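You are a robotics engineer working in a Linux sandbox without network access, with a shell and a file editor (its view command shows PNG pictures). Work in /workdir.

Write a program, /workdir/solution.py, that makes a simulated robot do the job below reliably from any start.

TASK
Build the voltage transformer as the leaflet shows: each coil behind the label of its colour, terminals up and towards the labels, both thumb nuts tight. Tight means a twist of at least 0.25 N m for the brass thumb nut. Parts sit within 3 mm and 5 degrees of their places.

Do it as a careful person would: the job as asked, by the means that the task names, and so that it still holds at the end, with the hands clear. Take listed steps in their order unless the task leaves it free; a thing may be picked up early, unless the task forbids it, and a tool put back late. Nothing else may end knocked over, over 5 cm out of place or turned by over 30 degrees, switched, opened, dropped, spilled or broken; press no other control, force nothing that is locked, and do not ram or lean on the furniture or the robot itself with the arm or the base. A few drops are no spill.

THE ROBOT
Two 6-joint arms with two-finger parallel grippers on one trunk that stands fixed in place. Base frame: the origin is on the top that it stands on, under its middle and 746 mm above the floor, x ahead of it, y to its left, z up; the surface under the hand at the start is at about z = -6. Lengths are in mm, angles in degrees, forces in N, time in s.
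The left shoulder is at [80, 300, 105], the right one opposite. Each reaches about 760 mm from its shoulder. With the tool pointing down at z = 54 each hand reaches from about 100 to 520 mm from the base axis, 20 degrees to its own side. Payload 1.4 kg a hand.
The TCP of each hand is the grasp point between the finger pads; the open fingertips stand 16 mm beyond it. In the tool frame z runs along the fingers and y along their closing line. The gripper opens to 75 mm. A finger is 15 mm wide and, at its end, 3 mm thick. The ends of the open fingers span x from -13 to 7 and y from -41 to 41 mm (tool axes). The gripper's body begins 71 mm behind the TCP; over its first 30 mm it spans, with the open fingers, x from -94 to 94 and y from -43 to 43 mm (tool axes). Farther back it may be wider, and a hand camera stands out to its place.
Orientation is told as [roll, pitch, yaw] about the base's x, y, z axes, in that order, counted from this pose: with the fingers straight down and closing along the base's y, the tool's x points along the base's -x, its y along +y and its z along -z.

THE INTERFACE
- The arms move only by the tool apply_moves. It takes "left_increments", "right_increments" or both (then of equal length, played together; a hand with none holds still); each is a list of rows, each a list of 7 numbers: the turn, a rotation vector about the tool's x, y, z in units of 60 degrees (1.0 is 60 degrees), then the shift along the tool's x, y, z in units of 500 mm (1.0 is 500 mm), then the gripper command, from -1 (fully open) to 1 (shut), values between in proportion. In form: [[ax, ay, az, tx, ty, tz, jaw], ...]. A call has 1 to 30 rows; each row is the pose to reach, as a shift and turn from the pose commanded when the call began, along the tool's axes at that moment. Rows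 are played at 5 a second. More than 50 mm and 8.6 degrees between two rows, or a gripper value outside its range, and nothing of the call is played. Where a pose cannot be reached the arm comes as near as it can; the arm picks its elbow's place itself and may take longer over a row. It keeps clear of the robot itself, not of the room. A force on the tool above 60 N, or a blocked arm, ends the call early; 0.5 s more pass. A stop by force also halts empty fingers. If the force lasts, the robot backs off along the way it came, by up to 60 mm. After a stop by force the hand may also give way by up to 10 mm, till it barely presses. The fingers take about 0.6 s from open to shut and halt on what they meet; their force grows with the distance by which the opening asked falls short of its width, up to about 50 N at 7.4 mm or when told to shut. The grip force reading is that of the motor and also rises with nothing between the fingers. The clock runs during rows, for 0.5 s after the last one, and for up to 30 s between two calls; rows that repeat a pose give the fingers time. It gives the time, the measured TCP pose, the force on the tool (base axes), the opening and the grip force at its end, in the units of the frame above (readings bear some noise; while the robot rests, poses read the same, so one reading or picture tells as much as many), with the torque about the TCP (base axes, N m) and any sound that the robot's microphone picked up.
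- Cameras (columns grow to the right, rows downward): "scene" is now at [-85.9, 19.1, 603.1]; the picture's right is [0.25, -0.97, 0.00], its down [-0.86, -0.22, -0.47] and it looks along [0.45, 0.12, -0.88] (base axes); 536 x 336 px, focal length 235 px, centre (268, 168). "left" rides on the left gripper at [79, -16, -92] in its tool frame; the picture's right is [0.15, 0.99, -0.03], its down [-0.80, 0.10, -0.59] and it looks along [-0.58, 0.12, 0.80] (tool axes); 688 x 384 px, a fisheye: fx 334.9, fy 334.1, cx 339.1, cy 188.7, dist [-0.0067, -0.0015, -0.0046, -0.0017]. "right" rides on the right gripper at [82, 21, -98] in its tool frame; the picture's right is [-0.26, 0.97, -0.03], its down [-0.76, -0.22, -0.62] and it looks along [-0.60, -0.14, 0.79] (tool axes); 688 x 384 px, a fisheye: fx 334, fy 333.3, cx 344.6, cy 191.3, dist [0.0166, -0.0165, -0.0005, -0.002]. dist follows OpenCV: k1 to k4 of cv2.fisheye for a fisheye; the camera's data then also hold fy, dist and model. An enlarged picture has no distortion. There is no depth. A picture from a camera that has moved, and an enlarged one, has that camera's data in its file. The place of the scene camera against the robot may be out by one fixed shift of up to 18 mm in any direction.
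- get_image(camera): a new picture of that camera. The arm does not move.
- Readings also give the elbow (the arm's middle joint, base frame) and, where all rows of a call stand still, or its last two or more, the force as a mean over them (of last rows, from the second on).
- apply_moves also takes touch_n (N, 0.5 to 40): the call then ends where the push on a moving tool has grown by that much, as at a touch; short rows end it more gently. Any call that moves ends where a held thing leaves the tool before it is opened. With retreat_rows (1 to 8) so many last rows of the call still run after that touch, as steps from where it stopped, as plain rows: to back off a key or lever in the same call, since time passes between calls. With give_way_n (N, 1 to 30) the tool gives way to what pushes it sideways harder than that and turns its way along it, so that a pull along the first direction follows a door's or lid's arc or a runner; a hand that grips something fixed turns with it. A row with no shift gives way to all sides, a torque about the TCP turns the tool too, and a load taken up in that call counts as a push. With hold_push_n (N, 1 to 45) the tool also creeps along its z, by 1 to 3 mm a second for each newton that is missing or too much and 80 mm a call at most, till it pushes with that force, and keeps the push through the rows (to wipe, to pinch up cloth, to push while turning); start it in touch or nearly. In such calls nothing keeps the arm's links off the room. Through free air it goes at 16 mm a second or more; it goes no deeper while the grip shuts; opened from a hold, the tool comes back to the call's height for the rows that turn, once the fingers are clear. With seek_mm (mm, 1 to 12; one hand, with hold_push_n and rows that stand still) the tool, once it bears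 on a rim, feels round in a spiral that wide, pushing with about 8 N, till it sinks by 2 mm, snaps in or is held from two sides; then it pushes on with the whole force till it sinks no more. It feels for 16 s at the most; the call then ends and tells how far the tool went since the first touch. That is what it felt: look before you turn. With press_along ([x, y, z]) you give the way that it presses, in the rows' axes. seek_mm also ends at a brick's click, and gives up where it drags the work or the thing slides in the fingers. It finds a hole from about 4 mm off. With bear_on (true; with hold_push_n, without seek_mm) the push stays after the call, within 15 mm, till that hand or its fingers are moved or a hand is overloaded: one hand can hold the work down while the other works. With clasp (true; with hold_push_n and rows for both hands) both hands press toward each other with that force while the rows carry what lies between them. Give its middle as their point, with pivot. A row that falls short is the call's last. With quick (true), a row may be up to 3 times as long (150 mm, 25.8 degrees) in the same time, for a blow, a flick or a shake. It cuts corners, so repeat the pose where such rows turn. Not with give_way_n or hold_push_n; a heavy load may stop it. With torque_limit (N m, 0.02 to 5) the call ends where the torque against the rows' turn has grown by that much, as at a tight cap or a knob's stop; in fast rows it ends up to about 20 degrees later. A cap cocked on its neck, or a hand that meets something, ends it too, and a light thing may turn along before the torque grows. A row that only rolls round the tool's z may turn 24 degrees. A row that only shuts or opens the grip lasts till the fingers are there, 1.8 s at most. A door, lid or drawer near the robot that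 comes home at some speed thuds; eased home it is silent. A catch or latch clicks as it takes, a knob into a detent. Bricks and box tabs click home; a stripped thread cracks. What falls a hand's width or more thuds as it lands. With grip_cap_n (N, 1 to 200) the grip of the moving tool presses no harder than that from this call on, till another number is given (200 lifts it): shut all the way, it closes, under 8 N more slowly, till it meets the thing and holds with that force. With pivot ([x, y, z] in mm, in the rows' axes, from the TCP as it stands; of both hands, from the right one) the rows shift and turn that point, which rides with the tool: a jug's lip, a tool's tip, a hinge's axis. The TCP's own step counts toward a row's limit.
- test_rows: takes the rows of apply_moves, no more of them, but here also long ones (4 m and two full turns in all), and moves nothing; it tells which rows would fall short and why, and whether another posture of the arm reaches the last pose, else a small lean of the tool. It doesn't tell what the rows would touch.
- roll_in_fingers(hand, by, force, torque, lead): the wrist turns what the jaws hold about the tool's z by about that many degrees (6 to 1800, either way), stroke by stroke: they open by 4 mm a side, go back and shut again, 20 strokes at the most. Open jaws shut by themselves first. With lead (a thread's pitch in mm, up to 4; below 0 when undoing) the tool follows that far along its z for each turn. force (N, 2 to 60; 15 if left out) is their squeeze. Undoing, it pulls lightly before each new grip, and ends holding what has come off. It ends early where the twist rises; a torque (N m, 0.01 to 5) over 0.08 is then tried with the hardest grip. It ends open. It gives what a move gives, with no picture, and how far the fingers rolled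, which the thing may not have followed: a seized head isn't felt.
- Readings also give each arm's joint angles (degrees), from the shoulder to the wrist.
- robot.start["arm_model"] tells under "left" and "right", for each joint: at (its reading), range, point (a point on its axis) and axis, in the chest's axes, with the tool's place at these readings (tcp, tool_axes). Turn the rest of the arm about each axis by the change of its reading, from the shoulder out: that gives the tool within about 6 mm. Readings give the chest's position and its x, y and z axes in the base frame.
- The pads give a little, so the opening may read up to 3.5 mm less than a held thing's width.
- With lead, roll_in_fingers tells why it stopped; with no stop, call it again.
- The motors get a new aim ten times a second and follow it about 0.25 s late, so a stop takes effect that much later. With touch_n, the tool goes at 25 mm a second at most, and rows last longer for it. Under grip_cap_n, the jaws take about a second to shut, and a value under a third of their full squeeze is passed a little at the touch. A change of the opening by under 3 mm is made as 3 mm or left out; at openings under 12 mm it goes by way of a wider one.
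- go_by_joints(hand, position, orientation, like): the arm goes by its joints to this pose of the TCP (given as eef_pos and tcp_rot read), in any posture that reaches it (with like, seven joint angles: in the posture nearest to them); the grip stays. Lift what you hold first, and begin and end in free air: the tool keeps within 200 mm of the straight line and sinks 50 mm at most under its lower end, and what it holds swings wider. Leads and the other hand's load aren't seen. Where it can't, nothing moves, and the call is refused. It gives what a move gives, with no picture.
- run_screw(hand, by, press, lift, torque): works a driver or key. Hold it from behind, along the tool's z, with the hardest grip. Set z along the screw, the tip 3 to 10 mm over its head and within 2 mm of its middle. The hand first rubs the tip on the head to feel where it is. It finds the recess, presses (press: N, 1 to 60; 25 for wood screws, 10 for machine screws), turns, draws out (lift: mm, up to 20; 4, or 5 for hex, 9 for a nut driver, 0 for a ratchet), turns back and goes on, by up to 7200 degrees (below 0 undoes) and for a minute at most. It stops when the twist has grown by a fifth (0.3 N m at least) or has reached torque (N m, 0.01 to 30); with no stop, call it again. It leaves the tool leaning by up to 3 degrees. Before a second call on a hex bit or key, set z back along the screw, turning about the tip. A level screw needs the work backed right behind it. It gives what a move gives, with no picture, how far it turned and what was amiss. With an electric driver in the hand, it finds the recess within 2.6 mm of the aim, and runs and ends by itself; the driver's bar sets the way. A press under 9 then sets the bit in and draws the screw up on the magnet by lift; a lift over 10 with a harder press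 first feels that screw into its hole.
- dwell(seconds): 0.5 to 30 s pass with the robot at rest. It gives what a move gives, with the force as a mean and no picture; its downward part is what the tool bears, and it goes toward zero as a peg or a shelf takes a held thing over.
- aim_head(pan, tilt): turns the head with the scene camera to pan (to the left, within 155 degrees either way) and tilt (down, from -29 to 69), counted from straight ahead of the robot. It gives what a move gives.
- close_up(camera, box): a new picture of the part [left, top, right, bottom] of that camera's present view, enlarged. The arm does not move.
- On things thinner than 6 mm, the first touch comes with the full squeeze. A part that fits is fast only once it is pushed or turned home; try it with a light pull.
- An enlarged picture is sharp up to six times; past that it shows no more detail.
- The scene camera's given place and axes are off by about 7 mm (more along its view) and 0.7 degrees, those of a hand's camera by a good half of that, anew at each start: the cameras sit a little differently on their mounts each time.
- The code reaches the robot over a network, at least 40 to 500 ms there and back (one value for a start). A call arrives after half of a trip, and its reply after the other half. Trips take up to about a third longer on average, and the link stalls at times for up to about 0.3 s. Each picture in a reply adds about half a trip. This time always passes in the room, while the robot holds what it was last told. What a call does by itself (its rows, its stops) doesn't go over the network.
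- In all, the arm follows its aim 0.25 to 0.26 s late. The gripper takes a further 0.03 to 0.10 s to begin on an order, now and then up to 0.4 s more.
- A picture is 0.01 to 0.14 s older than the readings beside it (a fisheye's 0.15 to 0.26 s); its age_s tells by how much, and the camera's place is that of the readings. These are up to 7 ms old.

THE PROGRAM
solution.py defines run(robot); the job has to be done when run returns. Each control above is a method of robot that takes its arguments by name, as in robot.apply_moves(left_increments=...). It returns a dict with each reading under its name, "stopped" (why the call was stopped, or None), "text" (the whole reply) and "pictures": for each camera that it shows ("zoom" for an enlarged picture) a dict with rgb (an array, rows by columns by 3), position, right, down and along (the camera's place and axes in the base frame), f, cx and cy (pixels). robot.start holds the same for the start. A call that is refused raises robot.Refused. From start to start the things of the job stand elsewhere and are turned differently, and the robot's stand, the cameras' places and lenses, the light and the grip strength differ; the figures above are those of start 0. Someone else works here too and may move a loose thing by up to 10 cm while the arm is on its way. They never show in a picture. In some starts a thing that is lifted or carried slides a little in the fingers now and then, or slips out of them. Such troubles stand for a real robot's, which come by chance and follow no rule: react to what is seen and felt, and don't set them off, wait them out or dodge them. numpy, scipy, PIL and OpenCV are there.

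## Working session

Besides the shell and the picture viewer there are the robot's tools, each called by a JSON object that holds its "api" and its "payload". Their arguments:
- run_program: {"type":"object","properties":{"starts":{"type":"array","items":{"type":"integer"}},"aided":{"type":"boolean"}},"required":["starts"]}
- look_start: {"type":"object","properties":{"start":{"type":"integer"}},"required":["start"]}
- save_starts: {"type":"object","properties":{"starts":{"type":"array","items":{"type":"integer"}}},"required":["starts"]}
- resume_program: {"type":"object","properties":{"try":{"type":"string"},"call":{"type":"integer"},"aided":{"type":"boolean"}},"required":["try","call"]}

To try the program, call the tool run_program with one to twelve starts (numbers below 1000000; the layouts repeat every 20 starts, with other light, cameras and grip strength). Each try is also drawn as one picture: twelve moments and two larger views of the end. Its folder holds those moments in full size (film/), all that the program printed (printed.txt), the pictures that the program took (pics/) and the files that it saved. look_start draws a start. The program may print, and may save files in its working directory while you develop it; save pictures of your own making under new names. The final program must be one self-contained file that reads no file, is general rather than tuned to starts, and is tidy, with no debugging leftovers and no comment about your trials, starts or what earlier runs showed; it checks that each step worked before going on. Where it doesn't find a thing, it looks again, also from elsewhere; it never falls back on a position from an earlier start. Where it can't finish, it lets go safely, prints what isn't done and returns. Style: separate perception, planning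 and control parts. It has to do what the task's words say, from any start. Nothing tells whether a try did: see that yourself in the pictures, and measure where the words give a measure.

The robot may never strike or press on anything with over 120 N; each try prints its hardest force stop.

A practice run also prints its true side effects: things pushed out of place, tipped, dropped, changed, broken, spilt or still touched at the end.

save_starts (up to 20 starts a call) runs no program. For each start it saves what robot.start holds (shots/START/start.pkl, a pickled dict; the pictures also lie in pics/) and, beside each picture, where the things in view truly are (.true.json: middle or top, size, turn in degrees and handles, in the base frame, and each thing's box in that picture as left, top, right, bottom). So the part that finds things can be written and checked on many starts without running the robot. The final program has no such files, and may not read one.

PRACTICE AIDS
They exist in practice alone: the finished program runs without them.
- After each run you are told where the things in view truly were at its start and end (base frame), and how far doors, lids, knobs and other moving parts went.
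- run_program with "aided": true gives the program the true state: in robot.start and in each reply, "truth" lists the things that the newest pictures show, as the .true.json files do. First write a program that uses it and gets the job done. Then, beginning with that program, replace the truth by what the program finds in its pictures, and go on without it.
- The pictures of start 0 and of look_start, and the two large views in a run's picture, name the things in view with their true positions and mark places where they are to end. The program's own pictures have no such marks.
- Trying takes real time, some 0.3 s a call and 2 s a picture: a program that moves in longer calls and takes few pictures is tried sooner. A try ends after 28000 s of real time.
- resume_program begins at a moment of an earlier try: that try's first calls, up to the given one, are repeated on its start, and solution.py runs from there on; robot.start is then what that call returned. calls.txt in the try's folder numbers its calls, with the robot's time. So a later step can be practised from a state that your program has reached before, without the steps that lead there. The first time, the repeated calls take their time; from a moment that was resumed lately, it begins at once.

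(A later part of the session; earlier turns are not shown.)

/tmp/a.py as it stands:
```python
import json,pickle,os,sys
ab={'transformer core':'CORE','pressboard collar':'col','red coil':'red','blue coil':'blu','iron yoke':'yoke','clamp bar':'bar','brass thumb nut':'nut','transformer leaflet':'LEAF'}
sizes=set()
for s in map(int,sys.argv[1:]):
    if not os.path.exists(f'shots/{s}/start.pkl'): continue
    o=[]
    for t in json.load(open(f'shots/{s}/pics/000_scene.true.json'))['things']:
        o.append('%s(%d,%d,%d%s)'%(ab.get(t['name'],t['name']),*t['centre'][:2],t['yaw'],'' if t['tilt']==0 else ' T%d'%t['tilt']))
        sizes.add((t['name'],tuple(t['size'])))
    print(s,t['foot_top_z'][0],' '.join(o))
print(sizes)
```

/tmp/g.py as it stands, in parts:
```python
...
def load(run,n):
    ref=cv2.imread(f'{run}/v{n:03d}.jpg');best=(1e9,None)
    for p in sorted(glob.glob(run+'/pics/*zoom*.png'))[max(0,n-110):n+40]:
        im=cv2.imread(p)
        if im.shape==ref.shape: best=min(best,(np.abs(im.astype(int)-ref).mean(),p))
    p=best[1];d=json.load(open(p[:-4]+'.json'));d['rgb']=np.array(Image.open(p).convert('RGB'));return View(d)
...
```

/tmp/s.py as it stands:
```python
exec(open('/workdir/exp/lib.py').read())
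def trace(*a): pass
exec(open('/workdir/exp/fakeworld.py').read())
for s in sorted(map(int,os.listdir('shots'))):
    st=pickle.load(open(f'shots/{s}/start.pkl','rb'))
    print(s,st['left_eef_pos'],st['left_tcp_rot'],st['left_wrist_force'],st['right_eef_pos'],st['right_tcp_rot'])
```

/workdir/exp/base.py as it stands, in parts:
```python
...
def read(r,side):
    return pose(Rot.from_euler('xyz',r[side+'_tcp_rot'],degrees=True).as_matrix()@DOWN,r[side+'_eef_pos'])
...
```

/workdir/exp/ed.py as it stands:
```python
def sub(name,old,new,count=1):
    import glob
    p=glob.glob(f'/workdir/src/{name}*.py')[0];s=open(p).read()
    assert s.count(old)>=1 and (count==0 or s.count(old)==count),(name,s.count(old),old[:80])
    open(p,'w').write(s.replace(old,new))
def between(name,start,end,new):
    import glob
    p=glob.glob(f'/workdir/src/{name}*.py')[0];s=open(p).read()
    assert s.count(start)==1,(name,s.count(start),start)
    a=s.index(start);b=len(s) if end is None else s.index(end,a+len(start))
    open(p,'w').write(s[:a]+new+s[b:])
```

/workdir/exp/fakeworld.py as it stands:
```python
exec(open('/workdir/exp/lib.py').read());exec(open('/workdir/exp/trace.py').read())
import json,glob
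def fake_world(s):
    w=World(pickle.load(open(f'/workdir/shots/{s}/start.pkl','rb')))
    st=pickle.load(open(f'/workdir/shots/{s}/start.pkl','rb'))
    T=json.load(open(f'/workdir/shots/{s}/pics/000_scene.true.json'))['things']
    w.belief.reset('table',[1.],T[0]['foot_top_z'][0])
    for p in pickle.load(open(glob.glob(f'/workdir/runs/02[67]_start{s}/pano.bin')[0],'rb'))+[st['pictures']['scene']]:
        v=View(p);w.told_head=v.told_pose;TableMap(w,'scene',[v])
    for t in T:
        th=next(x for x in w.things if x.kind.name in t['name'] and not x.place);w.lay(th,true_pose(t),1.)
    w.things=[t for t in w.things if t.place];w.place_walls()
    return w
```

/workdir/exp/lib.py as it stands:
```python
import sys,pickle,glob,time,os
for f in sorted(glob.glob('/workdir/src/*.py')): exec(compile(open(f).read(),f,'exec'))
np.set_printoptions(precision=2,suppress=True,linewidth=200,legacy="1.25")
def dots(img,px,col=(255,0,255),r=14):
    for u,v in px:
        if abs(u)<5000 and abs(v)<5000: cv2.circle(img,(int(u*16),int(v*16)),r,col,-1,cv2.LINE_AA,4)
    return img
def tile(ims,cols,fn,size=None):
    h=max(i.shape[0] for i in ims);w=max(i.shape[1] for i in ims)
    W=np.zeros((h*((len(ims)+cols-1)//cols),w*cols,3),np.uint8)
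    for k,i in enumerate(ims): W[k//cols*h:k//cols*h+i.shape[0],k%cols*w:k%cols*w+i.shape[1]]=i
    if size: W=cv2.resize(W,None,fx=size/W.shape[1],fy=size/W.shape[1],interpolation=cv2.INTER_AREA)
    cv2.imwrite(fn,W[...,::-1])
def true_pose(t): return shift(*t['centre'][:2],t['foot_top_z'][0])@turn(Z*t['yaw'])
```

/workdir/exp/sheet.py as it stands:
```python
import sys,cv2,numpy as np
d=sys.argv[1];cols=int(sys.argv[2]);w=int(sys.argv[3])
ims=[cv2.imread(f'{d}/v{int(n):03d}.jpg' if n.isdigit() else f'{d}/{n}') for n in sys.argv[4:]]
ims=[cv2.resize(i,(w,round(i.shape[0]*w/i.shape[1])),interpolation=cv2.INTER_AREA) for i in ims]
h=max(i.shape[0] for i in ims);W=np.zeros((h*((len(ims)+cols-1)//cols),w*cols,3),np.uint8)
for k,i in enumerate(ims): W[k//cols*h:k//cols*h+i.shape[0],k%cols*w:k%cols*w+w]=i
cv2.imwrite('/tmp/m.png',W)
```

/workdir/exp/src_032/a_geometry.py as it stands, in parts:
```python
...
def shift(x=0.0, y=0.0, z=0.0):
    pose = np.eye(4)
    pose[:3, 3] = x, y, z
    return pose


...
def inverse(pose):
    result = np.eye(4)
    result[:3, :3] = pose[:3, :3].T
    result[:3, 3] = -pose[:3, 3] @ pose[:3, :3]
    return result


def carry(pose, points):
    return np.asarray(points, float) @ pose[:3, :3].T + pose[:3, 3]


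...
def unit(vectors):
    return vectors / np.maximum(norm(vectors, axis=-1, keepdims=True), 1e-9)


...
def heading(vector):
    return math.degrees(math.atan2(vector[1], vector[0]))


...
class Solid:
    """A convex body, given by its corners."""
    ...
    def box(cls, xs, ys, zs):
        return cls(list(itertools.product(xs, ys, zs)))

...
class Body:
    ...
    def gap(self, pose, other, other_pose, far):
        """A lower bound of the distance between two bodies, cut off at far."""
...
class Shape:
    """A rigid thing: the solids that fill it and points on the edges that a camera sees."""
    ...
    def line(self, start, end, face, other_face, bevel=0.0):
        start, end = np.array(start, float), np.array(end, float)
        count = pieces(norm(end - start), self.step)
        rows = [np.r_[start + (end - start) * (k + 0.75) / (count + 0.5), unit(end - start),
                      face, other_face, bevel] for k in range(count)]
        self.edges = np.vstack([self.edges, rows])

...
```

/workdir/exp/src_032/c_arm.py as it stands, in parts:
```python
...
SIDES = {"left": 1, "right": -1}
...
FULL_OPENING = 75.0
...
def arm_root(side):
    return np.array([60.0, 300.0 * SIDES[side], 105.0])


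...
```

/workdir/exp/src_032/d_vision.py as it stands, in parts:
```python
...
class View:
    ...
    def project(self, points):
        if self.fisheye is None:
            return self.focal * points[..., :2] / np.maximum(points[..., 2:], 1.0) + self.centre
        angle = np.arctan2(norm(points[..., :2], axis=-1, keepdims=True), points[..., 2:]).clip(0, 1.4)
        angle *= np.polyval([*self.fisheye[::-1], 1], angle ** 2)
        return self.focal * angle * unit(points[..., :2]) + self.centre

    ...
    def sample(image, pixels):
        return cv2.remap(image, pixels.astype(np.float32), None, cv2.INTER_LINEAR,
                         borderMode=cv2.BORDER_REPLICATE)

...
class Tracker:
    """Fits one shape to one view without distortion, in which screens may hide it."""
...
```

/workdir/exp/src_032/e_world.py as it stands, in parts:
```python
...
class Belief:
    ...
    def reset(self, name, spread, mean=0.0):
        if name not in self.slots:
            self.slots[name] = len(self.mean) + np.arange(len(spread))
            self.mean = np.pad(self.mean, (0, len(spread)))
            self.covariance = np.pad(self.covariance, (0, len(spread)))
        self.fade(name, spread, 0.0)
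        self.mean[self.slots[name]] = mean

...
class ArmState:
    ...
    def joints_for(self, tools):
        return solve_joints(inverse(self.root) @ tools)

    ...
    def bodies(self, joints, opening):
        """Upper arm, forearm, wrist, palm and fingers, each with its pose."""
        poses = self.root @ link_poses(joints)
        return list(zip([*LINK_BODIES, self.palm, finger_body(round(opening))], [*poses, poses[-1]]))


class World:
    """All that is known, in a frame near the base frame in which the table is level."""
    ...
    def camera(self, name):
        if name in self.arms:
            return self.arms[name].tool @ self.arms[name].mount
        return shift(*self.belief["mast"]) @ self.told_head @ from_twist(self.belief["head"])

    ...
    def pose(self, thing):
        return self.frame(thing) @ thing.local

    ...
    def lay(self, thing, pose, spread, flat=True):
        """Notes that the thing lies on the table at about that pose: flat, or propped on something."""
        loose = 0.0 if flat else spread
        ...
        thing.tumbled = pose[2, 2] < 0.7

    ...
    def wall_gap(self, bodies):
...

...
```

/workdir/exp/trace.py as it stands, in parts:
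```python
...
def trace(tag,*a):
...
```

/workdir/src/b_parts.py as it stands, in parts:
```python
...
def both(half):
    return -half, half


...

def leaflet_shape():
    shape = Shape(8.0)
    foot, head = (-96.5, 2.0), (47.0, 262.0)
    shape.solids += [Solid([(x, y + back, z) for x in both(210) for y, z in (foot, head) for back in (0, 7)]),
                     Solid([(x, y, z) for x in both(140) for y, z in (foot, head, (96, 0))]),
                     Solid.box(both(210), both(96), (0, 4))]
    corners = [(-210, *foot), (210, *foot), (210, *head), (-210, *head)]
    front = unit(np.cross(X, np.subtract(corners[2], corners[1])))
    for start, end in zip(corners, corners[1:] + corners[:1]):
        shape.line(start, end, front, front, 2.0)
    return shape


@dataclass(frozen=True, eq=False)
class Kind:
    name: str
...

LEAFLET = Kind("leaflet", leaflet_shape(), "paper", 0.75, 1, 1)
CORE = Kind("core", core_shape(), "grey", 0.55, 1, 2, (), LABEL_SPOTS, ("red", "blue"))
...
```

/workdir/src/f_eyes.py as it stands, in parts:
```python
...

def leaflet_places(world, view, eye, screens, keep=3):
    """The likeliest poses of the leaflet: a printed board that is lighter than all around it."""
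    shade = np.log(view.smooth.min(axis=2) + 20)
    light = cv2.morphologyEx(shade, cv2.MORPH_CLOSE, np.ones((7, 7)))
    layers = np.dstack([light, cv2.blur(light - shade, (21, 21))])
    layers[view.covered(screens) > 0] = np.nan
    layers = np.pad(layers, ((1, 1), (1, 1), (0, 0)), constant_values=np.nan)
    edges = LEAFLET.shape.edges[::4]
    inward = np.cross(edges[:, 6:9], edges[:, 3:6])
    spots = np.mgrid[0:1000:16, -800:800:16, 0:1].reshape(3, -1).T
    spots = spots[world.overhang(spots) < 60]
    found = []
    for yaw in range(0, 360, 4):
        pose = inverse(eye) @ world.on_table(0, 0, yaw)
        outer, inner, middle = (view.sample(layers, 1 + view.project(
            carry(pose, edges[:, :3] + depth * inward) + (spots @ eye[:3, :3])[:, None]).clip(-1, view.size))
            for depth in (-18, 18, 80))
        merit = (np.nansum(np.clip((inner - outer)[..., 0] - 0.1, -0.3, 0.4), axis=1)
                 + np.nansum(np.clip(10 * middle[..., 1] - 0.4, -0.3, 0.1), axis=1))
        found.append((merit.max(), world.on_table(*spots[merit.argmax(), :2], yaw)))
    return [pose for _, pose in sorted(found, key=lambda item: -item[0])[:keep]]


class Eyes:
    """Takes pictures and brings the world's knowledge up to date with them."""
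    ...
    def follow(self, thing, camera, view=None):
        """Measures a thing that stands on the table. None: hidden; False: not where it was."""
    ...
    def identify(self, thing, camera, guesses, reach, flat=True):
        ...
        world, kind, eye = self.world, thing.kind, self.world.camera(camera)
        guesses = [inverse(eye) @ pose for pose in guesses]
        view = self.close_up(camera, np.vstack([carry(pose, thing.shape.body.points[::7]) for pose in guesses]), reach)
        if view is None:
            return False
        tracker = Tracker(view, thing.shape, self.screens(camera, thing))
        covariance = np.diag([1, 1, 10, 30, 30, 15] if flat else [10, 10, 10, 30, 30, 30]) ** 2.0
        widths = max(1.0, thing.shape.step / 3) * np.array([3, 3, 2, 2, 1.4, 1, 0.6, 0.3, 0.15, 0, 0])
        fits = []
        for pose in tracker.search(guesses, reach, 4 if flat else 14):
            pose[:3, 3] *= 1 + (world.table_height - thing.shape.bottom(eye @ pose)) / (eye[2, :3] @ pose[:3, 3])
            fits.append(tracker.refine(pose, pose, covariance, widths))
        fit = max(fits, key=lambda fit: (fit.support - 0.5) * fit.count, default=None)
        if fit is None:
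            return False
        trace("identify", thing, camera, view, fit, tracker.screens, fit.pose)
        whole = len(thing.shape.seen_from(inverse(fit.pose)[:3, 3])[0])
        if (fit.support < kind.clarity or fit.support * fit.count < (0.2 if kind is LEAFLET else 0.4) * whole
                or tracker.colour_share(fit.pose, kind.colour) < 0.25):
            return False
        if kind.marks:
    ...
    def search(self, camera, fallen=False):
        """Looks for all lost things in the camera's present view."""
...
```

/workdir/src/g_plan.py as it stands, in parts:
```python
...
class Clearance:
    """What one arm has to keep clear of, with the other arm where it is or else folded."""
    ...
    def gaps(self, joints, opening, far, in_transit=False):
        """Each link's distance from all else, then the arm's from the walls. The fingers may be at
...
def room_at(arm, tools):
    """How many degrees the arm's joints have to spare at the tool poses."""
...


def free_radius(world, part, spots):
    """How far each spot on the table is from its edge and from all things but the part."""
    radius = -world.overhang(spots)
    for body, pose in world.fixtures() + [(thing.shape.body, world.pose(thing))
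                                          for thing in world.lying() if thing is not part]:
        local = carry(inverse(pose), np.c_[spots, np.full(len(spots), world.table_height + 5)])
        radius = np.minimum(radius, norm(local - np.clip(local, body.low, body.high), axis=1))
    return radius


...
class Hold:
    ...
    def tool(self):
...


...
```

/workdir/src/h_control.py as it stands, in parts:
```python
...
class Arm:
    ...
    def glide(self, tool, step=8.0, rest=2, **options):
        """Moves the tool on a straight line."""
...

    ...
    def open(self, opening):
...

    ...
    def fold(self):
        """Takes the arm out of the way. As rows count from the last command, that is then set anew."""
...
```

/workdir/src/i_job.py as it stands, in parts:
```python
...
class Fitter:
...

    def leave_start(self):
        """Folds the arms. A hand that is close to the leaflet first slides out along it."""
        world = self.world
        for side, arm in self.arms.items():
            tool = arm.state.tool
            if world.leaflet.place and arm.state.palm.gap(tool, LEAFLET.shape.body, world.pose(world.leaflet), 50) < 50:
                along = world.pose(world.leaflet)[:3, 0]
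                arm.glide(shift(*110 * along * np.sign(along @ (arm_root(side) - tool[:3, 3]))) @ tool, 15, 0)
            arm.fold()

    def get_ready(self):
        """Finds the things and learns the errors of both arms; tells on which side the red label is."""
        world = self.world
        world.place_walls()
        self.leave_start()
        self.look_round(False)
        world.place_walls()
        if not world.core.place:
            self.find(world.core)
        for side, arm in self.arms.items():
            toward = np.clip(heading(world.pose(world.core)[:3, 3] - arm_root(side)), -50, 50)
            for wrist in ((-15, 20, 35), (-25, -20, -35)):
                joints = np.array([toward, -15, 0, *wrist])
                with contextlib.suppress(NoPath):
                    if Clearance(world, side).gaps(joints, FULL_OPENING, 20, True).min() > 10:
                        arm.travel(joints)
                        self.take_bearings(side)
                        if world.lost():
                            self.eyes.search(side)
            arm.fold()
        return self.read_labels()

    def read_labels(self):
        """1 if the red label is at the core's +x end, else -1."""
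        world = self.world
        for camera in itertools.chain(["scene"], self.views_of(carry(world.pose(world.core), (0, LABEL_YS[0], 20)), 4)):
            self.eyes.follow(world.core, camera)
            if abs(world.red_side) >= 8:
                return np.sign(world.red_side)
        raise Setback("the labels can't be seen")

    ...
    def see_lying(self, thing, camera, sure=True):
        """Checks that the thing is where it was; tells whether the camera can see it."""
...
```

```bash
cd /workdir && python3 /tmp/s.py | tail -4; cat > /tmp/s2.py <<'E'
exec(open('/workdir/exp/fakeworld.py').read())
for s in (0,16,36,56,76,96,116,2,3,5,8,9,10,12,13,14,15,19,38):
    st=pickle.load(open(f'/workdir/shots/{s}/start.pkl','rb'));w=World(st)
    T=json.load(open(f'/workdir/shots/{s}/pics/000_scene.true.json'))['things']
    w.belief.reset('table',[1.],T[0]['foot_top_z'][0])
    for t in T:
        th=next(x for x in w.things if x.kind.name in t['name'] and not x.place);w.lay(th,true_pose(t),1.)
    print(s,[Clearance(w,side).gaps(w.arms[side].joints,75,99).round()[:5] for side in SIDES])
E
python3 /tmp/s2.py
```

```text
56 [399.6, 296.7, 129.6] [-0.5, -0.5, 0.4] [-1.0, -0.8, 0.1] [399.0, -296.9, 130.8] [0.4, -0.3, -0.5]
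76 [399.6, 296.6, 129.7] [-0.5, -0.5, 0.4] [-1.5, 0.1, -0.9] [398.9, -296.7, 130.6] [0.5, -0.3, -0.5]
96 [399.7, 296.5, 129.5] [-0.5, -0.5, 0.4] [-1.7, -0.8, 0.5] [398.8, -297.0, 130.7] [0.4, -0.3, -0.5]
116 [399.4, 296.6, 129.9] [-0.5, -0.5, 0.4] [-1.1, -0.2, -0.5] [398.9, -296.6, 130.9] [0.5, -0.4, -0.5]
0 [array([99., 99., 99., 95., 79.]), array([ 99.,  47.,  -8., -11.,  -2.])]
16 [array([13., 57., 94., 59., 32.]), array([99., 99., 99., 82., 99.])]
36 [array([13., 57., 94., 59., 32.]), array([99., 99., 99., 87., 99.])]
56 [array([13., 57., 94., 59., 32.]), array([99., 99., 99., 87., 99.])]
76 [array([13., 57., 94., 59., 32.]), array([99., 99., 99., 82., 99.])]
96 [array([13., 57., 94., 59., 32.]), array([99., 99., 99., 79., 99.])]
116 [array([13., 57., 94., 59., 32.]), array([99., 99., 99., 81., 99.])]
2 [array([99., 56., 33., 30., 31.]), array([99., 99., 99., 99., 88.])]
3 [array([99., 47., 20., 16., 19.]), array([99., 99., 99., 48., 46.])]
5 [array([99., 44.,  4., -1.,  2.]), array([99., 99., 99., 57., 35.])]
8 [array([99., 91., 74., 57., 42.]), array([99., 99., 99., 99., 88.])]
9 [array([99., 53., 18., 11., 14.]), array([97., 99., 99., 55., 18.])]
10 [array([99., 99., 84., 70., 48.]), array([99., 99., 99., 55., 23.])]
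12 [array([99., 99., 99., 88., 99.]), array([22., 62., 92., 55., 30.])]
13 [array([99., 99., 99., 88., 53.]), array([99., 75., 34., 11., 12.])]
14 [array([87., 99., 99., 85., 56.]), array([99., 60., 17.,  1., 13.])]
15 [array([99., 99., 99., 89., 95.]), array([99., 47.,  5.,  1., -0.])]
19 [array([77., 99., 99., 77., 65.]), array([99., 99., 99., 89., 99.])]
38 [array([98., 99., 99., 46., 46.]), array([99., 99., 99., 73., 99.])]
```

```bash
cd /workdir && cat exp/offline_leaflet.py; ls runs/035_start56/pics | head -14
```

```text
exec(open('/workdir/exp/lib.py').read())
def trace(*a):
    global last
    if a[0]=='identify': last=a[4]
class Fake:
    def __init__(s,start): s.start=start
    def get_image(s,camera): return s.start
    def close_up(s,camera,box): return {'pictures':{'zoom':s.start['pictures']['scene']}}
for s in sys.argv[1:]:
    rb=Fake(pickle.load(open(f'shots/{s}/start.pkl','rb')));w=World(rb.start);e=Eyes(rb,w);t=time.time()
    v=e.picture('scene');tm=TableMap(w,'scene',[v]);th=w.things[0];g=leaflet_places(w,v,tm.eye,e.screens('scene'))
    ok=e.identify(th,'scene',g,25)
    import json;tt=json.load(open(f'shots/{s}/pics/000_scene.true.json'))['things'][-1]
    P=w.pose(th) if ok else g[0]
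    print(s,'%s(%.0f,%.0f,%.0f) %.2f %d'%(ok,*(P[:2,3]-tt['centre'][:2]),(heading(P[:3,0])-tt['yaw']+180)%360-180,last.support,last.count),end=' | ')
000_left.json
000_left.png
000_right.json
000_right.png
000_scene.json
000_scene.png
001_scene.json
001_scene.png
002_zoom.json
002_zoom.png
003_zoom.json
003_zoom.png
004_zoom.json
004_zoom.png
```

```bash
cd /workdir && cat > exp/replay.py <<'E'
exec(open('/workdir/exp/lib.py').read());exec(open('/workdir/exp/trace.py').read())
import json
os.makedirs('/tmp/v',exist_ok=True);_DIR[0]='/tmp/v'
def load(f):
    p=json.load(open(f[:-4]+'.json'));p['rgb']=cv2.imread(f)[...,::-1];return p
class Replay:
    def __init__(s,run,start):
        s.start=pickle.load(open(f'/workdir/shots/{start}/start.pkl','rb'))
        s.files=sorted(glob.glob(f'/workdir/runs/{run}/pics/*.png'))[3:]
    def next(s):
        f=s.files.pop(0);return {'pictures':{f[:-4].split('_')[-1]:load(f)}}
    def get_image(s,camera): return s.next()
    def close_up(s,camera,box): return s.next()
E
cat > /tmp/r.py <<'E'
exec(open('/workdir/exp/replay.py').read())
rb=Replay('035_start56',56);w=World(rb.start);e=Eyes(rb,w)
lp=leaflet_places
def leaflet_places(*a,**k):
    r=lp(*a,**k);print([(p[:2,3],heading(p[:3,0])) for p in r]);return r
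e.search('scene');print(w.pose(w.leaflet),heading(w.pose(w.leaflet)[:3,0]))
E
python3 /tmp/r.py | grep -v "miss\|votes" | cut -c1-200; python3 exp/offline_leaflet.py $(ls shots | sort -n)
```

```text
[(array([320., 416.]), -108.00000000000001), (array([352., 384.]), 12.0), (array([352., 400.]), 16.0)]
  [1] identify leaflet scene sup 0.94 n 79 col 0.91 d [0. 0. 0. 0. 0. 0.]
  [2] identify core scene sup 0.68 n 682 col 0.73 d [0. 0. 0. 0. 0. 0.]
  [3] identify red coil scene sup 0.80 n 265 col 0.79 d [0. 0. 0. 0. 0. 0.]
  [4] identify blue coil scene sup 0.87 n 268 col 0.74 d [0. 0. 0. 0. 0. 0.]
  [5] identify collar scene sup 0.98 n 192 col 0.79 d [0. 0. 0. 0. 0. 0.]
  [6] identify collar scene sup 1.00 n 166 col 0.69 d [0. 0. 0. 0. 0. 0.]
  [7] identify thumb nut scene sup 0.91 n 110 col 0.86 d [0. 0. 0. 0. 0. 0.]
  [8] identify thumb nut scene sup 0.95 n 55 col 0.85 d [0. 0. 0. 0. 0. 0.]
  [9] identify clamp bar scene sup 0.99 n 182 col 1.00 d [0. 0. 0. 0. 0. 0.]
  [10] identify yoke scene sup 1.00 n 150 col 0.91 d [0. 0. 0. 0. 0. 0.]
[[ -0.32   0.95   0.   331.66]
 [ -0.95  -0.32  -0.   421.69]
 [ -0.    -0.     1.    -4.44]
 [  0.     0.     0.     1.  ]] -108.73851484014324
0 True(-1,10,1) 0.96 166 | 1 True(-12,16,0) 0.94 100 | 2 True(-0,13,1) 1.00 182 | 3 True(1,9,0) 1.00 182 | 4 True(-17,-0,-2) 0.97 182 | 5 True(-26,-1,1) 1.00 182 | 6 True(-7,-2,-0) 1.00 90 | 7 True(-3,2,0) 1.00 96 | 8 True(4,-4,1) 1.00 182 | 9 True(-9,2,-0) 1.00 182 | 10 True(-21,-2,1) 1.00 182 | 11 True(-8,12,-0) 1.00 125 | 12 True(-18,31,-0) 1.00 65 | 13 True(18,-0,0) 0.97 116 | 14 True(-19,1,1) 1.00 126 | 15 True(-8,21,1) 0.95 182 | 16 True(-4,-10,-1) 0.99 72 | 18 True(-6,-10,0) 1.00 118 | 19 True(-29,-5,-2) 0.97 152 | 20 True(9,16,-0) 1.00 173 | 21 True(-7,3,-1) 0.96 141 | 22 True(-15,4,0) 0.99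 169 | 23 True(-5,9,1) 1.00 182 | 24 True(-14,-10,-1) 0.97 182 | 25 True(-9,-8,1) 1.00 182 | 26 True(-21,10,0) 1.00 87 | 27 True(-9,8,1) 1.00 96 | 28 True(9,9,1) 1.00 182 | 29 True(-14,12,1) 1.00 182 | 30 True(-0,2,0) 1.00 182 | 31 True(4,-5,-1) 1.00 182 | 32 True(-11,0,-0) 1.00 71 | 33 True(-0,-6,-1) 1.00 158 | 34 True(10,-12,-1) 0.98 127 | 36 True(-8,32,1) 0.94 84 | 38 True(10,12,0) 1.00 73 | 39 True(-1,17,-1) 0.96 112 | 52 True(6,-14,-1) 1.00 57 | 56 True(1,-16,1) 1.00 67 | 76 True(-24,-9,2) 1.00 85 | 96 True(10,17,0) 0.99 80 | 116 True(-4,6,0) 1.00 83 | 
```

```bash
cd /workdir && cat > /tmp/r.py <<'E'
exec(open('/workdir/exp/replay.py').read())
ims=[]
for run,s in (('032_start9',9),('032_start3',3)):
    rb=Replay(run,s);w=World(rb.start);e=Eyes(rb,w)
    def trace(tag,*a):
        if tag=='identify' and a[0].kind is LEAFLET:
            view,fit=a[2],a[3]
            L=np.hypot(143.5,260);u,v=np.meshgrid(np.arange(-220,220,.6),np.arange(L+10,-10,-.6))
            P=np.dstack([u,-96.5+143.5*v/L,2+260*v/L])
            im=view.sample(view.rgb,view.project(carry(fit.pose,P))).astype(np.uint8)
            g=im.astype(float).mean(2);r=cv2.blur(g,(9,9))-g
            cu=np.percentile(r[100:-30],25,axis=0);cv=np.percentile(r[:,30:-30],25,axis=1)
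            print([round(u[0,i],1) for i in range(3,len(cu)-3) if cu[i]>2 and cu[i]==cu[i-3:i+4].max()],[round(v[i,0]/L,3) for i in range(3,len(cv)-3) if cv[i]>2 and cv[i]==cv[i-3:i+4].max()])
            ims.append(im);raise StopIteration
    try: e.search('scene')
    except StopIteration: pass
tile(ims,2,'/tmp/m.png')
E
python3 /tmp/r.py
```

```text
[-211.6, -200.8, -102.4, -2.2, 98.0, 209.6] [1.005, 0.898, 0.462, 0.028, -0.003]
[-212.2, -201.4, -100.6, 0.2, 99.8, 210.2] [1.005, 0.894, 0.448]
```

View /tmp/m.png

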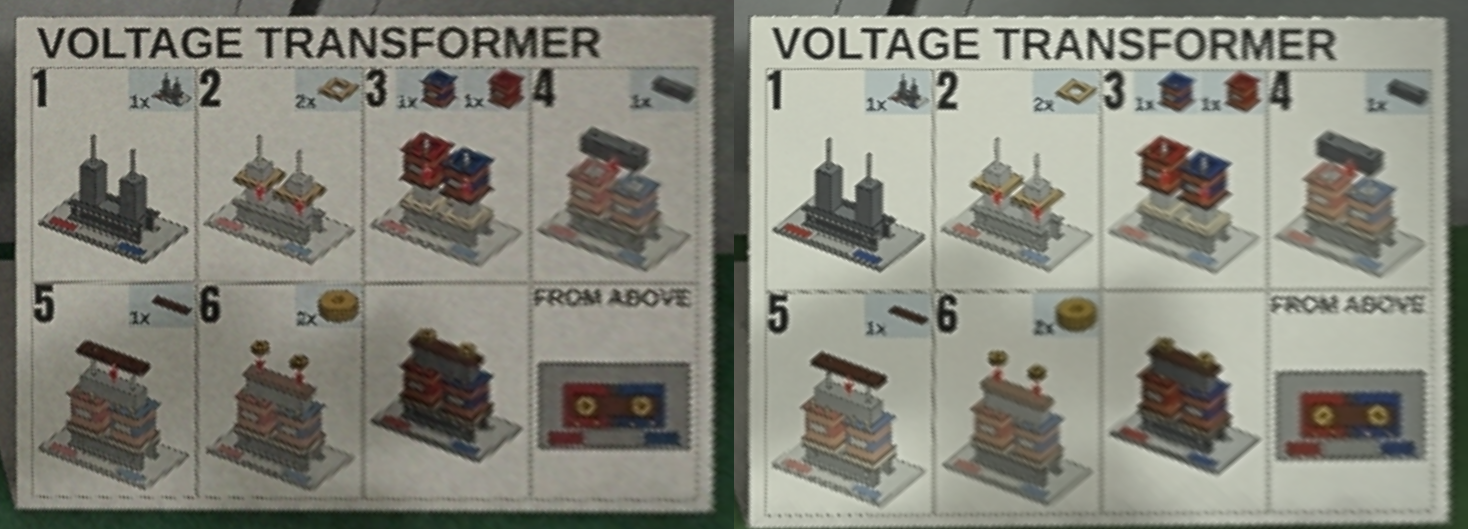

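```bash
cd /workdir && cat > /tmp/e.py <<'E'
import sys;sys.path.insert(0,'exp')
from ed import *
between('b_','def leaflet_shape():','@dataclass(frozen=True, eq=False)\nclass Kind','''def leaflet_shape(printed=True):
    """A leaning board on its stand, printed with two rows of four panels."""
    shape = Shape(8.0)
    foot, head = np.array([0, -96.5, 2]), np.array([0, 47, 262])
    shape.solids += [Solid([end + (x, y, 0) for end in (foot, head) for x in both(210) for y in (0, 7)]),
                     Solid([end + x * X for end in (foot, head, 96 * Y) for x in both(140)]),
                     Solid.box(both(210), both(96), (0, 4))]
    corners = [(-210, 0), (210, 0), (210, 297), (-210, 297)]
    lines = list(zip(corners, corners[1:] + corners[:1]))
    if printed:
        lines += [((x, 8), (x, 266)) for x in range(-200, 201, 100)]
        lines += [((-200, height), (200, height)) for height in (8, 137, 266)]
    up = unit(head - foot)
    for ends in lines:
        shape.line(*(foot + x * X + height * up for x, height in ends), *[np.cross(X, up)] * 2, 2.0)
    return shape


''')
sub('f_','edges = LEAFLET.shape.edges[::4]','edges = leaflet_shape(printed=False).edges[::4]')
E
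python3 /tmp/e.py; cat > exp/replay_leaflet.py <<'E'
exec(open('/workdir/exp/replay.py').read())
def trace(*a):
    global last
    if a[0]=='identify': last=a[4]
for run in sys.argv[1:]:
    run=run.split('/')[-1];s=int(run.split('start')[1]);L=s%20
    rb=Replay(run,s if os.path.exists(f'shots/{s}') else L)
    for c in ('scene','left','right'): rb.start['pictures'][c]=load(f'runs/{run}/pics/000_{c}.png')
    w=World(rb.start);e=Eyes(rb,w);w.things=w.things[:1];e.search('scene')
    tt=json.load(open(f'shots/{L}/pics/000_scene.true.json'))['things'][-1]
    ok=w.leaflet.place;P=w.pose(w.leaflet) if ok else w.camera('scene')@last.pose
    print(s,'%s(%.0f,%.0f,%.0f) %.2f %d'%('' if ok else 'NO',*(P[:2,3]-tt['centre'][:2]),(heading(P[:3,0])-tt['yaw']+180)%360-180,last.support,last.count),end=' | ')
E
python3 exp/replay_leaflet.py runs/035_* runs/032_*; echo; echo;  python3 exp/offline_leaflet.py $(ls shots | sort -n)
```

```text
40 (-9,11,-1) 0.98 427 | 41 (22,7,-0) 0.96 376 | 42 (4,11,1) 0.97 480 | 44 (-17,-4,-0) 0.97 457 | 46 (-15,5,-1) 0.99 434 | 47 (-5,23,1) 0.98 395 | 48 (-11,11,1) 0.96 497 | 51 (-0,11,-1) 0.99 497 | 56 (3,-13,1) 0.82 192 | 58 (-14,-4,-0) 0.95 367 | 10 (-18,-2,1) 0.97 497 | 12 (-15,28,-0) 0.82 181 | 13 (-4,-3,1) 0.80 389 | 14 (-23,2,-0) 0.97 409 | 15 NO(18,21,3) 0.74 497 | 16 (-2,-10,-1) 0.83 190 | 19 (-26,-4,-1) 0.98 455 | 3 (4,9,0) 0.92 497 | 5 (-23,-1,1) 0.88 497 | 9 (-6,3,-0) 0.95 497 | 

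0 True(-16,14,-2) 0.77 475 | 1 True(-14,15,0) 0.80 361 | 2 False(0,4,3) 0.73 497 | 3 False(34,7,-1) 0.74 497 | 4 False(6,-6,0) 0.73 493 | 5 False(-2,-8,1) 0.75 497 | 6 True(-7,-1,-1) 0.81 311 | 7 True(2,2,1) 0.80 317 | 8 False(19,-6,3) 0.74 497 | 9 True(-11,1,-1) 0.77 497 | 10 False(3,6,-1) 0.71 497 | 11 False(-10,15,-2) 0.72 440 | 12 False(-64,-6,119) 0.71 184 | 13 False(25,2,4) 0.65 385 | 14 False(-24,3,-3) 0.72 397 | 15 False(8,20,-0) 0.61 494 | 16 False(-4,-6,-1) 0.63 188 | 18 False(3,-8,7) 0.73 376 | 19 False(-12,-10,0) 0.72 447 | 20 False(13,16,1) 0.75 487 | 21 True(-8,3,-1) 0.77 418 | 22 False(0,4,-1) 0.74 477 | 23 False(2,7,3) 0.74 497 | 24 False(6,-6,0) 0.71 494 | 25 False(0,-14,1) 0.71 497 | 26 False(-15,9,2) 0.70 320 | 27 False(-25,-7,3) 0.69 310 | 28 False(35,10,-1) 0.72 497 | 29 False(-18,10,3) 0.73 497 | 30 True(-0,-1,-1) 0.77 497 | 31 False(22,-1,2) 0.67 497 | 32 False(-16,10,-1) 0.69 187 | 33 False(9,2,-4) 0.73 458 | 34 False(-6,-13,1) 0.71 387 | 36 False(-4,26,-1) 0.62 173 | 38 False(3,8,-1) 0.64 236 | 39 False(20,22,0) 0.62 405 | 52 False(-16,-6,-1) 0.63 161 | 56 False(-36,10,-121) 0.68 188 | 76 False(-20,-6,3) 0.62 208 | 96 False(-4,10,3) 0.67 189 | 116 False(-4,10,3) 0.61 189 | 
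```

```bash
cd /workdir && ls -d runs/02[4-9]* runs/03[01]* | tr '\n' ' '; cat > /tmp/e.py <<'E'
import sys;sys.path.insert(0,'exp')
from ed import *
sub('b_','for x in range(-200, 201, 100)]','for x in (-100, 0, 100)]')
sub('b_','for height in (8, 137, 266)]','for height in (137, 266)]')
E
python3 /tmp/e.py;python3 exp/replay_leaflet.py runs/035_* runs/032_*
```

```text
runs/024_start1 runs/024_start12 runs/024_start13 runs/024_start14 runs/024_start15 runs/024_start16 runs/024_start18 runs/024_start2 runs/024_start3 runs/024_start5 runs/024_start8 runs/024_start9 runs/025_start16 runs/026_start0 runs/026_start1 runs/026_start2 runs/026_start3 runs/026_start4 runs/026_start5 runs/026_start6 runs/026_start7 runs/026_start8 runs/026_start9 runs/027_start10 runs/027_start11 runs/027_start12 runs/027_start13 runs/027_start14 runs/027_start15 runs/027_start16 runs/027_start18 runs/027_start19 runs/028_start16 runs/029_start16 runs/030_start16 runs/031_start16 40 (-11,12,-1) 0.99 319 | 41 (19,5,1) 0.98 278 | 42 (3,11,1) 0.99 364 | 44 (-17,-4,-1) 0.98 341 | 46 (-16,5,-0) 0.99 340 | 47 (-7,25,1) 0.98 304 | 48 (-12,11,1) 0.98 381 | 51 (1,9,1) 1.00 381 | 56 (2,-14,1) 0.95 133 | 58 (-17,-4,0) 0.93 300 | 10 (-19,-3,1) 0.99 381 | 12 (-17,29,-0) 0.96 129 | 13 (-1,-4,1) 0.94 285 | 14 (-24,2,-0) 0.98 313 | 15 (30,4,5) 0.75 379 | 16 (-3,-9,-1) 0.94 135 | 19 (-27,-4,-2) 0.98 356 | 3 (3,9,0) 0.99 381 | 5 (-24,-1,1) 0.99 381 | 9 (-8,3,-0) 0.98 381 | 
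```

```bash
cd /workdir && cat > /tmp/r.py <<'E'
exec(open('/workdir/exp/replay.py').read())
lp=leaflet_places
def leaflet_places(*a,**k):
    r=lp(*a,keep=8);print([(p[:2,3].tolist(),round(heading(p[:3,0]))) for p in r]);return r
rf=Tracker.refine
def refine(s,pose,*a):
    f=rf(s,pose,*a);E=w.camera('scene');print('   ',(E@pose)[:3,3],round(heading((E@pose)[:3,0])),'->',(E@f.pose)[:3,3],round(heading((E@f.pose)[:3,0])),'%.2f'%f.support,f.count);return f
Tracker.refine=refine
for run,s in (('032_start15',15),('035_start56',56),('032_start12',12)):
    rb=Replay(run,s);w=World(rb.start);e=Eyes(rb,w);w.things=w.things[:1];e.search('scene')
E
python3 /tmp/r.py | cut -c1-250; python3 /tmp/a.py 15 12 | grep -o "LEAF.*"; python3 exp/sheet.py /tmp/v 3 536 1 2 3
```

```text
[([512.0, -112.0], -164), ([512.0, -112.0], -160), ([528.0, -128.0], -156), ([544.0, -112.0], -168), ([480.0, -144.0], -40), ([560.0, -96.0], -172), ([512.0, -80.0], -20), ([480.0, -128.0], -152)]
    [ 518.2  -130.17   -5.  ] -164 -> [ 545.36 -142.57  -28.83] -163 0.66 366
    [ 533.09 -130.81   -5.  ] -160 -> [ 536.35 -126.03   -7.43] -159 0.75 379
    [565.26 -96.11  -5.  ] -172 -> [ 569.22 -103.66   -8.1 ] -171 0.61 381
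    [ 559.23 -108.78   -5.  ] -168 -> [ 556.98 -110.32   -6.27] -168 0.67 381
  [1] identify leaflet scene sup 0.75 n 379 col 0.95 d [0. 0. 0. 0. 0. 0.]
      miss [-0.77  1.87  0.   -4.27 -1.76 -2.43] chi 1
[([320.0, 416.0], -108), ([352.0, 384.0], 12), ([352.0, 400.0], 16), ([336.0, 432.0], -104), ([352.0, 384.0], 8), ([336.0, 416.0], -112), ([336.0, 384.0], 20), ([240.0, 256.0], 100)]
    [353.74 392.74  -5.  ] 16 -> [359.81 390.6   -2.04] 14 0.95 133
    [364.6  393.41  -5.  ] 12 -> [360.01 390.73  -2.51] 14 0.95 133
    [340.53 429.42  -5.  ] -108 -> [341.66 423.14  -7.93] -110 0.75 122
    [334.29 439.11  -5.  ] -104 -> [331.8  425.89  -8.96] -106 0.80 125
  [2] identify leaflet scene sup 0.95 n 133 col 0.92 d [0. 0. 0. 0. 0. 0.]
      miss [-1.35 -0.6   0.    1.37 -3.09  2.96] chi 1
[([304.0, -416.0], -72), ([352.0, -384.0], 172), ([336.0, -384.0], 168), ([336.0, -384.0], 164), ([304.0, -416.0], -68), ([320.0, -416.0], -76), ([336.0, -384.0], -60), ([352.0, -384.0], 176)]
    [ 321.66 -422.22   -5.  ] -72 -> [ 320.28 -421.79   -8.64] -73 0.79 126
    [ 351.59 -384.11   -5.  ] 168 -> [ 351.46 -379.22   -0.17] 169 0.96 129
    [ 359.12 -379.4    -5.  ] 172 -> [ 351.49 -379.23   -0.23] 169 0.96 129
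    [ 307.79 -421.32   -5.  ] -76 -> [ 320.19 -421.7    -8.47] -73 0.79 126
  [3] identify leaflet scene sup 0.96 n 129 col 0.95 d [0. 0. 0. 0. 0. 0.]
      miss [-1.44 -0.03 -0.    0.08 -3.29  4.83] chi 1
LEAF(504,-132,-164)
LEAF(368,-410,169)
```

View /tmp/m.png

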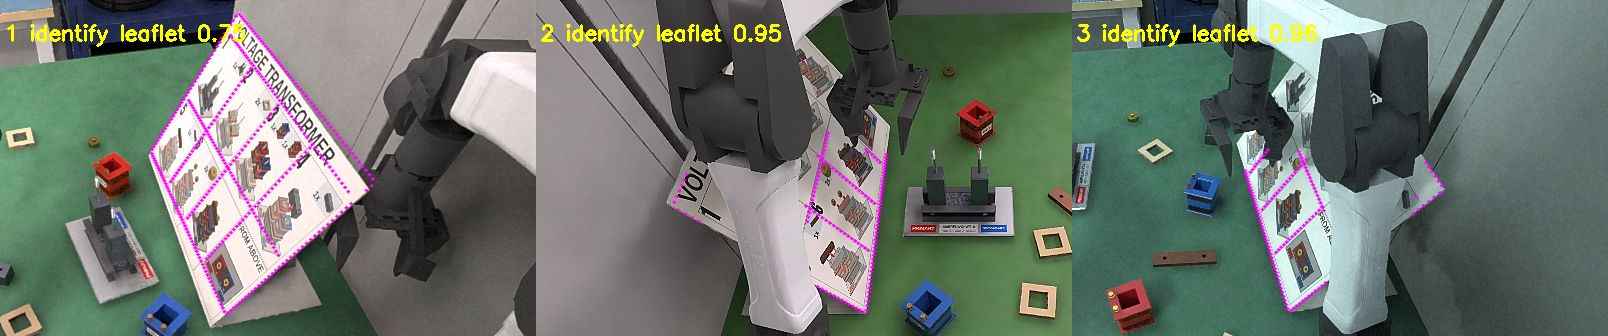

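```bash
cd /workdir && cat > /tmp/e.py <<'E'
import sys;sys.path.insert(0,'exp')
from ed import *
sub('b_','''LEAFLET = Kind("leaflet", leaflet_shape(), "paper", 0.75, 1, 1)''','''BLANK_LEAFLET = leaflet_shape(printed=False)
LEAFLET = Kind("leaflet", leaflet_shape(printed=True), "paper", 0.84, 1, 1)''')
sub('b_','def leaflet_shape(printed=True):','def leaflet_shape(printed):')
sub('f_','edges = leaflet_shape(printed=False).edges[::4]','edges = BLANK_LEAFLET.edges[::4]')
sub('f_','def leaflet_places(world, view, eye, screens, keep=3):','def leaflet_places(world, view, eye, screens, keep=8):')
sub('f_','''        fits = []
        for pose in tracker.search(guesses, reach, 4 if flat else 14):
''','''        rough, fits = Tracker(view, BLANK_LEAFLET if kind is LEAFLET else thing.shape, tracker.screens), []
        for pose in rough.search(guesses, reach, 4 if flat and kind is not LEAFLET else 14):
''')
sub('f_','''            fits.append(tracker.refine(pose, pose, covariance, widths))
''','''            near = rough.refine(pose, pose, covariance, widths[:-3]).pose
            fits.append(tracker.refine(near, pose, covariance, widths[-5:]))
''')
sub('i_','''            self.eyes.follow(world.core, camera)
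            if abs''','''            self.see_lying(world.core, camera, False)
            if abs''')
E
python3 /tmp/e.py;python3 exp/replay_leaflet.py runs/035_* runs/032_* runs/024_start{1,18,2,8}; cat > /tmp/s2.py <<'E'
exec(open('/workdir/exp/fakeworld.py').read())
print()
for s in (0,2,3,5,8,9,10,12,13,14,15,16):
    w=fake_world(s);L=w.pose(w.leaflet)
    print(s,[(side[0],carry(inverse(L),a.tool[:3,3]).round(),round(a.palm.gap(a.tool,LEAFLET.shape.body,L,99))) for side,a in w.arms.items() if a.palm.gap(a.tool,LEAFLET.shape.body,L,99)<99])
E
python3 /tmp/s2.py
```

```text
40 (-12,12,-1) 0.98 319 | 41 (28,5,-2) 0.95 277 | 42 (3,11,1) 0.99 364 | 44 (-18,-4,-1) 0.98 343 | 46 (-4,5,0) 0.97 345 | 47 (-9,25,1) 0.98 304 | 48 (-12,11,1) 0.98 381 | 51 (-0,11,-1) 0.99 381 | 56 (-2,-20,1) 0.97 129 | 58 (-17,-4,0) 0.93 300 | 10 (-19,-3,1) 0.99 381 | 12 (-17,29,-0) 0.96 129 | 13 (-1,-3,0) 0.91 287 | 14 (-24,2,-0) 0.98 313 | 15 (-5,20,1) 0.86 381 | 16 (-8,-13,-0) 0.98 128 | 19 (-19,-9,-5) 0.89 361 | 3 (18,13,-1) 0.89 381 | 5 (-24,-1,1) 0.99 381 | 9 (-8,3,-0) 0.98 381 | 1 (-9,17,1) 0.95 287 | 18 (-2,-11,-1) 0.99 309 | 2 (1,12,1) 0.99 381 | 8 (4,-4,1) 0.99 381 | 
0 [('r', array([193., 103., 136.]), -3)]
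2 [('l', array([-339.,   58.,  130.]), 38)]
3 [('l', array([-332.,   51.,  128.]), 24)]
5 [('l', array([-261.,   82.,  136.]), 7)]
8 [('l', array([-406.,   15.,  136.]), 65)]
9 [('l', array([-326.,   48.,  134.]), 19)]
10 [('l', array([-424.,  -12.,  134.]), 78)]
12 [('r', array([  -8., -117.,  134.]), 63)]
13 [('r', array([278., -85., 134.]), 19)]
14 [('r', array([278., -65., 136.]), 9)]
15 [('r', array([235., 104., 140.]), 9)]
16 [('l', array([  17., -116.,  139.]), 67)]
```

```bash
cd /workdir && cat > /tmp/e.py <<'E'
import sys;sys.path.insert(0,'exp')
from ed import *
between('f_','''        rough, fits = Tracker(view, BLANK''','''            pose[:3, 3] *= 1 +''','''        starts, fits = tracker.search(guesses, reach, 4 if flat else 14), []
        if kind is LEAFLET:
            blank = Tracker(view, BLANK_LEAFLET, tracker.screens)
            starts += [blank.refine(pose, pose, covariance, widths).pose for pose in blank.search(guesses, reach, 8)]
        for pose in starts:
''')
sub('f_','''            near = rough.refine(pose, pose, covariance, widths[:-3]).pose
            fits.append(tracker.refine(near, pose, covariance, widths[-5:]))
''','''            fits.append(tracker.refine(pose, pose, covariance, widths))
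''')
between('i_','''    def leave_start(self):''','''    def get_ready(''','''    def leave_start(self):
        for side, arm in self.arms.items():
            tool = way_off_leaflet(self.world, side)
            if tool is not None:
                arm.glide(tool, 15, 0)
            arm.fold()

''')
sub('g_','''def free_radius(world''','''def way_off_leaflet(world, side):
    """If the hand is close beside the leaflet and can slide off along it: the tool pose to go to."""
    if not world.leaflet.place:
        return None
    arm, pose = world.arms[side], world.pose(world.leaflet)
    outward = pose[:3, 0] * np.sign(carry(inverse(pose), arm.tool[:3, 3])[0])
    tools = np.array([shift(*length * outward) @ arm.tool for length in np.linspace(20, 110, 6)])
    if arm.palm.gap(arm.tool, LEAFLET.shape.body, pose, 50) >= 50 or room_at(arm, tools).min() < 0:
        return None
    clearance = Clearance(world, side, world.leaflet)
    gap = min(clearance.gaps(joints, FULL_OPENING, 30)[1:-1].min() for joints in arm.joints_for(tools))
    return tools[-1] if gap > 25 else None


def free_radius(world''')
E
python3 /tmp/e.py;python3 exp/replay_leaflet.py runs/035_* runs/032_* runs/024_start{1,18,2,8}; cat > /tmp/s2.py <<'E'
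exec(open('/workdir/exp/fakeworld.py').read())
print()
for s in (0,2,3,5,8,9,10,12,13,14,15,16):
    w=fake_world(s);L=w.pose(w.leaflet)
    print(s,[(side[0],np.sign(L[:3,0]@(arm_root(side)-a.tool[:3,3])),(lambda t:None if t is None else (carry(inverse(L),t[:3,3]).round(),round(w.wall_gap(a.bodies(a.joints_for(t),75)))))(way_off_leaflet(w,side))) for side,a in w.arms.items() if a.palm.gap(a.tool,LEAFLET.shape.body,L,99)<99])
E
python3 /tmp/s2.py
```

```text
40 (-9,11,-1) 0.99 320 | 41 (19,5,1) 0.98 278 | 42 (3,11,1) 0.99 364 | 44 (-17,-4,-1) 0.98 341 | 46 (-16,5,-0) 0.99 340 | 47 (-7,25,1) 0.98 304 | 48 (-12,11,1) 0.99 381 | 51 (1,9,1) 1.00 381 | 56 (3,-13,1) 0.97 133 | 58 (-17,-4,0) 0.93 300 | 10 (-19,-2,1) 0.99 381 | 12 (-17,29,-0) 0.96 129 | 13 (-1,-4,1) 0.96 278 | 14 (-24,2,-0) 0.98 313 | 15 (-5,20,1) 0.86 381 | 16 (-7,-13,-0) 0.98 129 | 19 (-27,-4,-2) 0.98 356 | 3 (3,9,0) 0.99 381 | 5 (-24,-1,1) 0.99 381 | 9 (-7,3,-0) 0.98 381 | 1 (-8,17,1) 0.98 285 | 18 (-2,-11,-1) 0.99 309 | 2 (1,12,1) 0.99 381 | 8 (4,-4,1) 0.99 381 | 
0 [('r', 1.0, (array([303., 103., 136.]), -8))]
2 [('l', -1.0, (array([-449.,   58.,  130.]), -5))]
3 [('l', -1.0, (array([-442.,   51.,  128.]), 1))]
5 [('l', -1.0, (array([-371.,   82.,  136.]), -26))]
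8 [('l', -1.0, None)]
9 [('l', -1.0, (array([-436.,   48.,  134.]), -10))]
10 [('l', -1.0, None)]
12 [('r', 1.0, None)]
13 [('r', 1.0, (array([388., -85., 134.]), 128))]
14 [('r', 1.0, (array([388., -65., 136.]), 76))]
15 [('r', 1.0, (array([345., 104., 140.]), -24))]
16 [('l', -1.0, None)]
```

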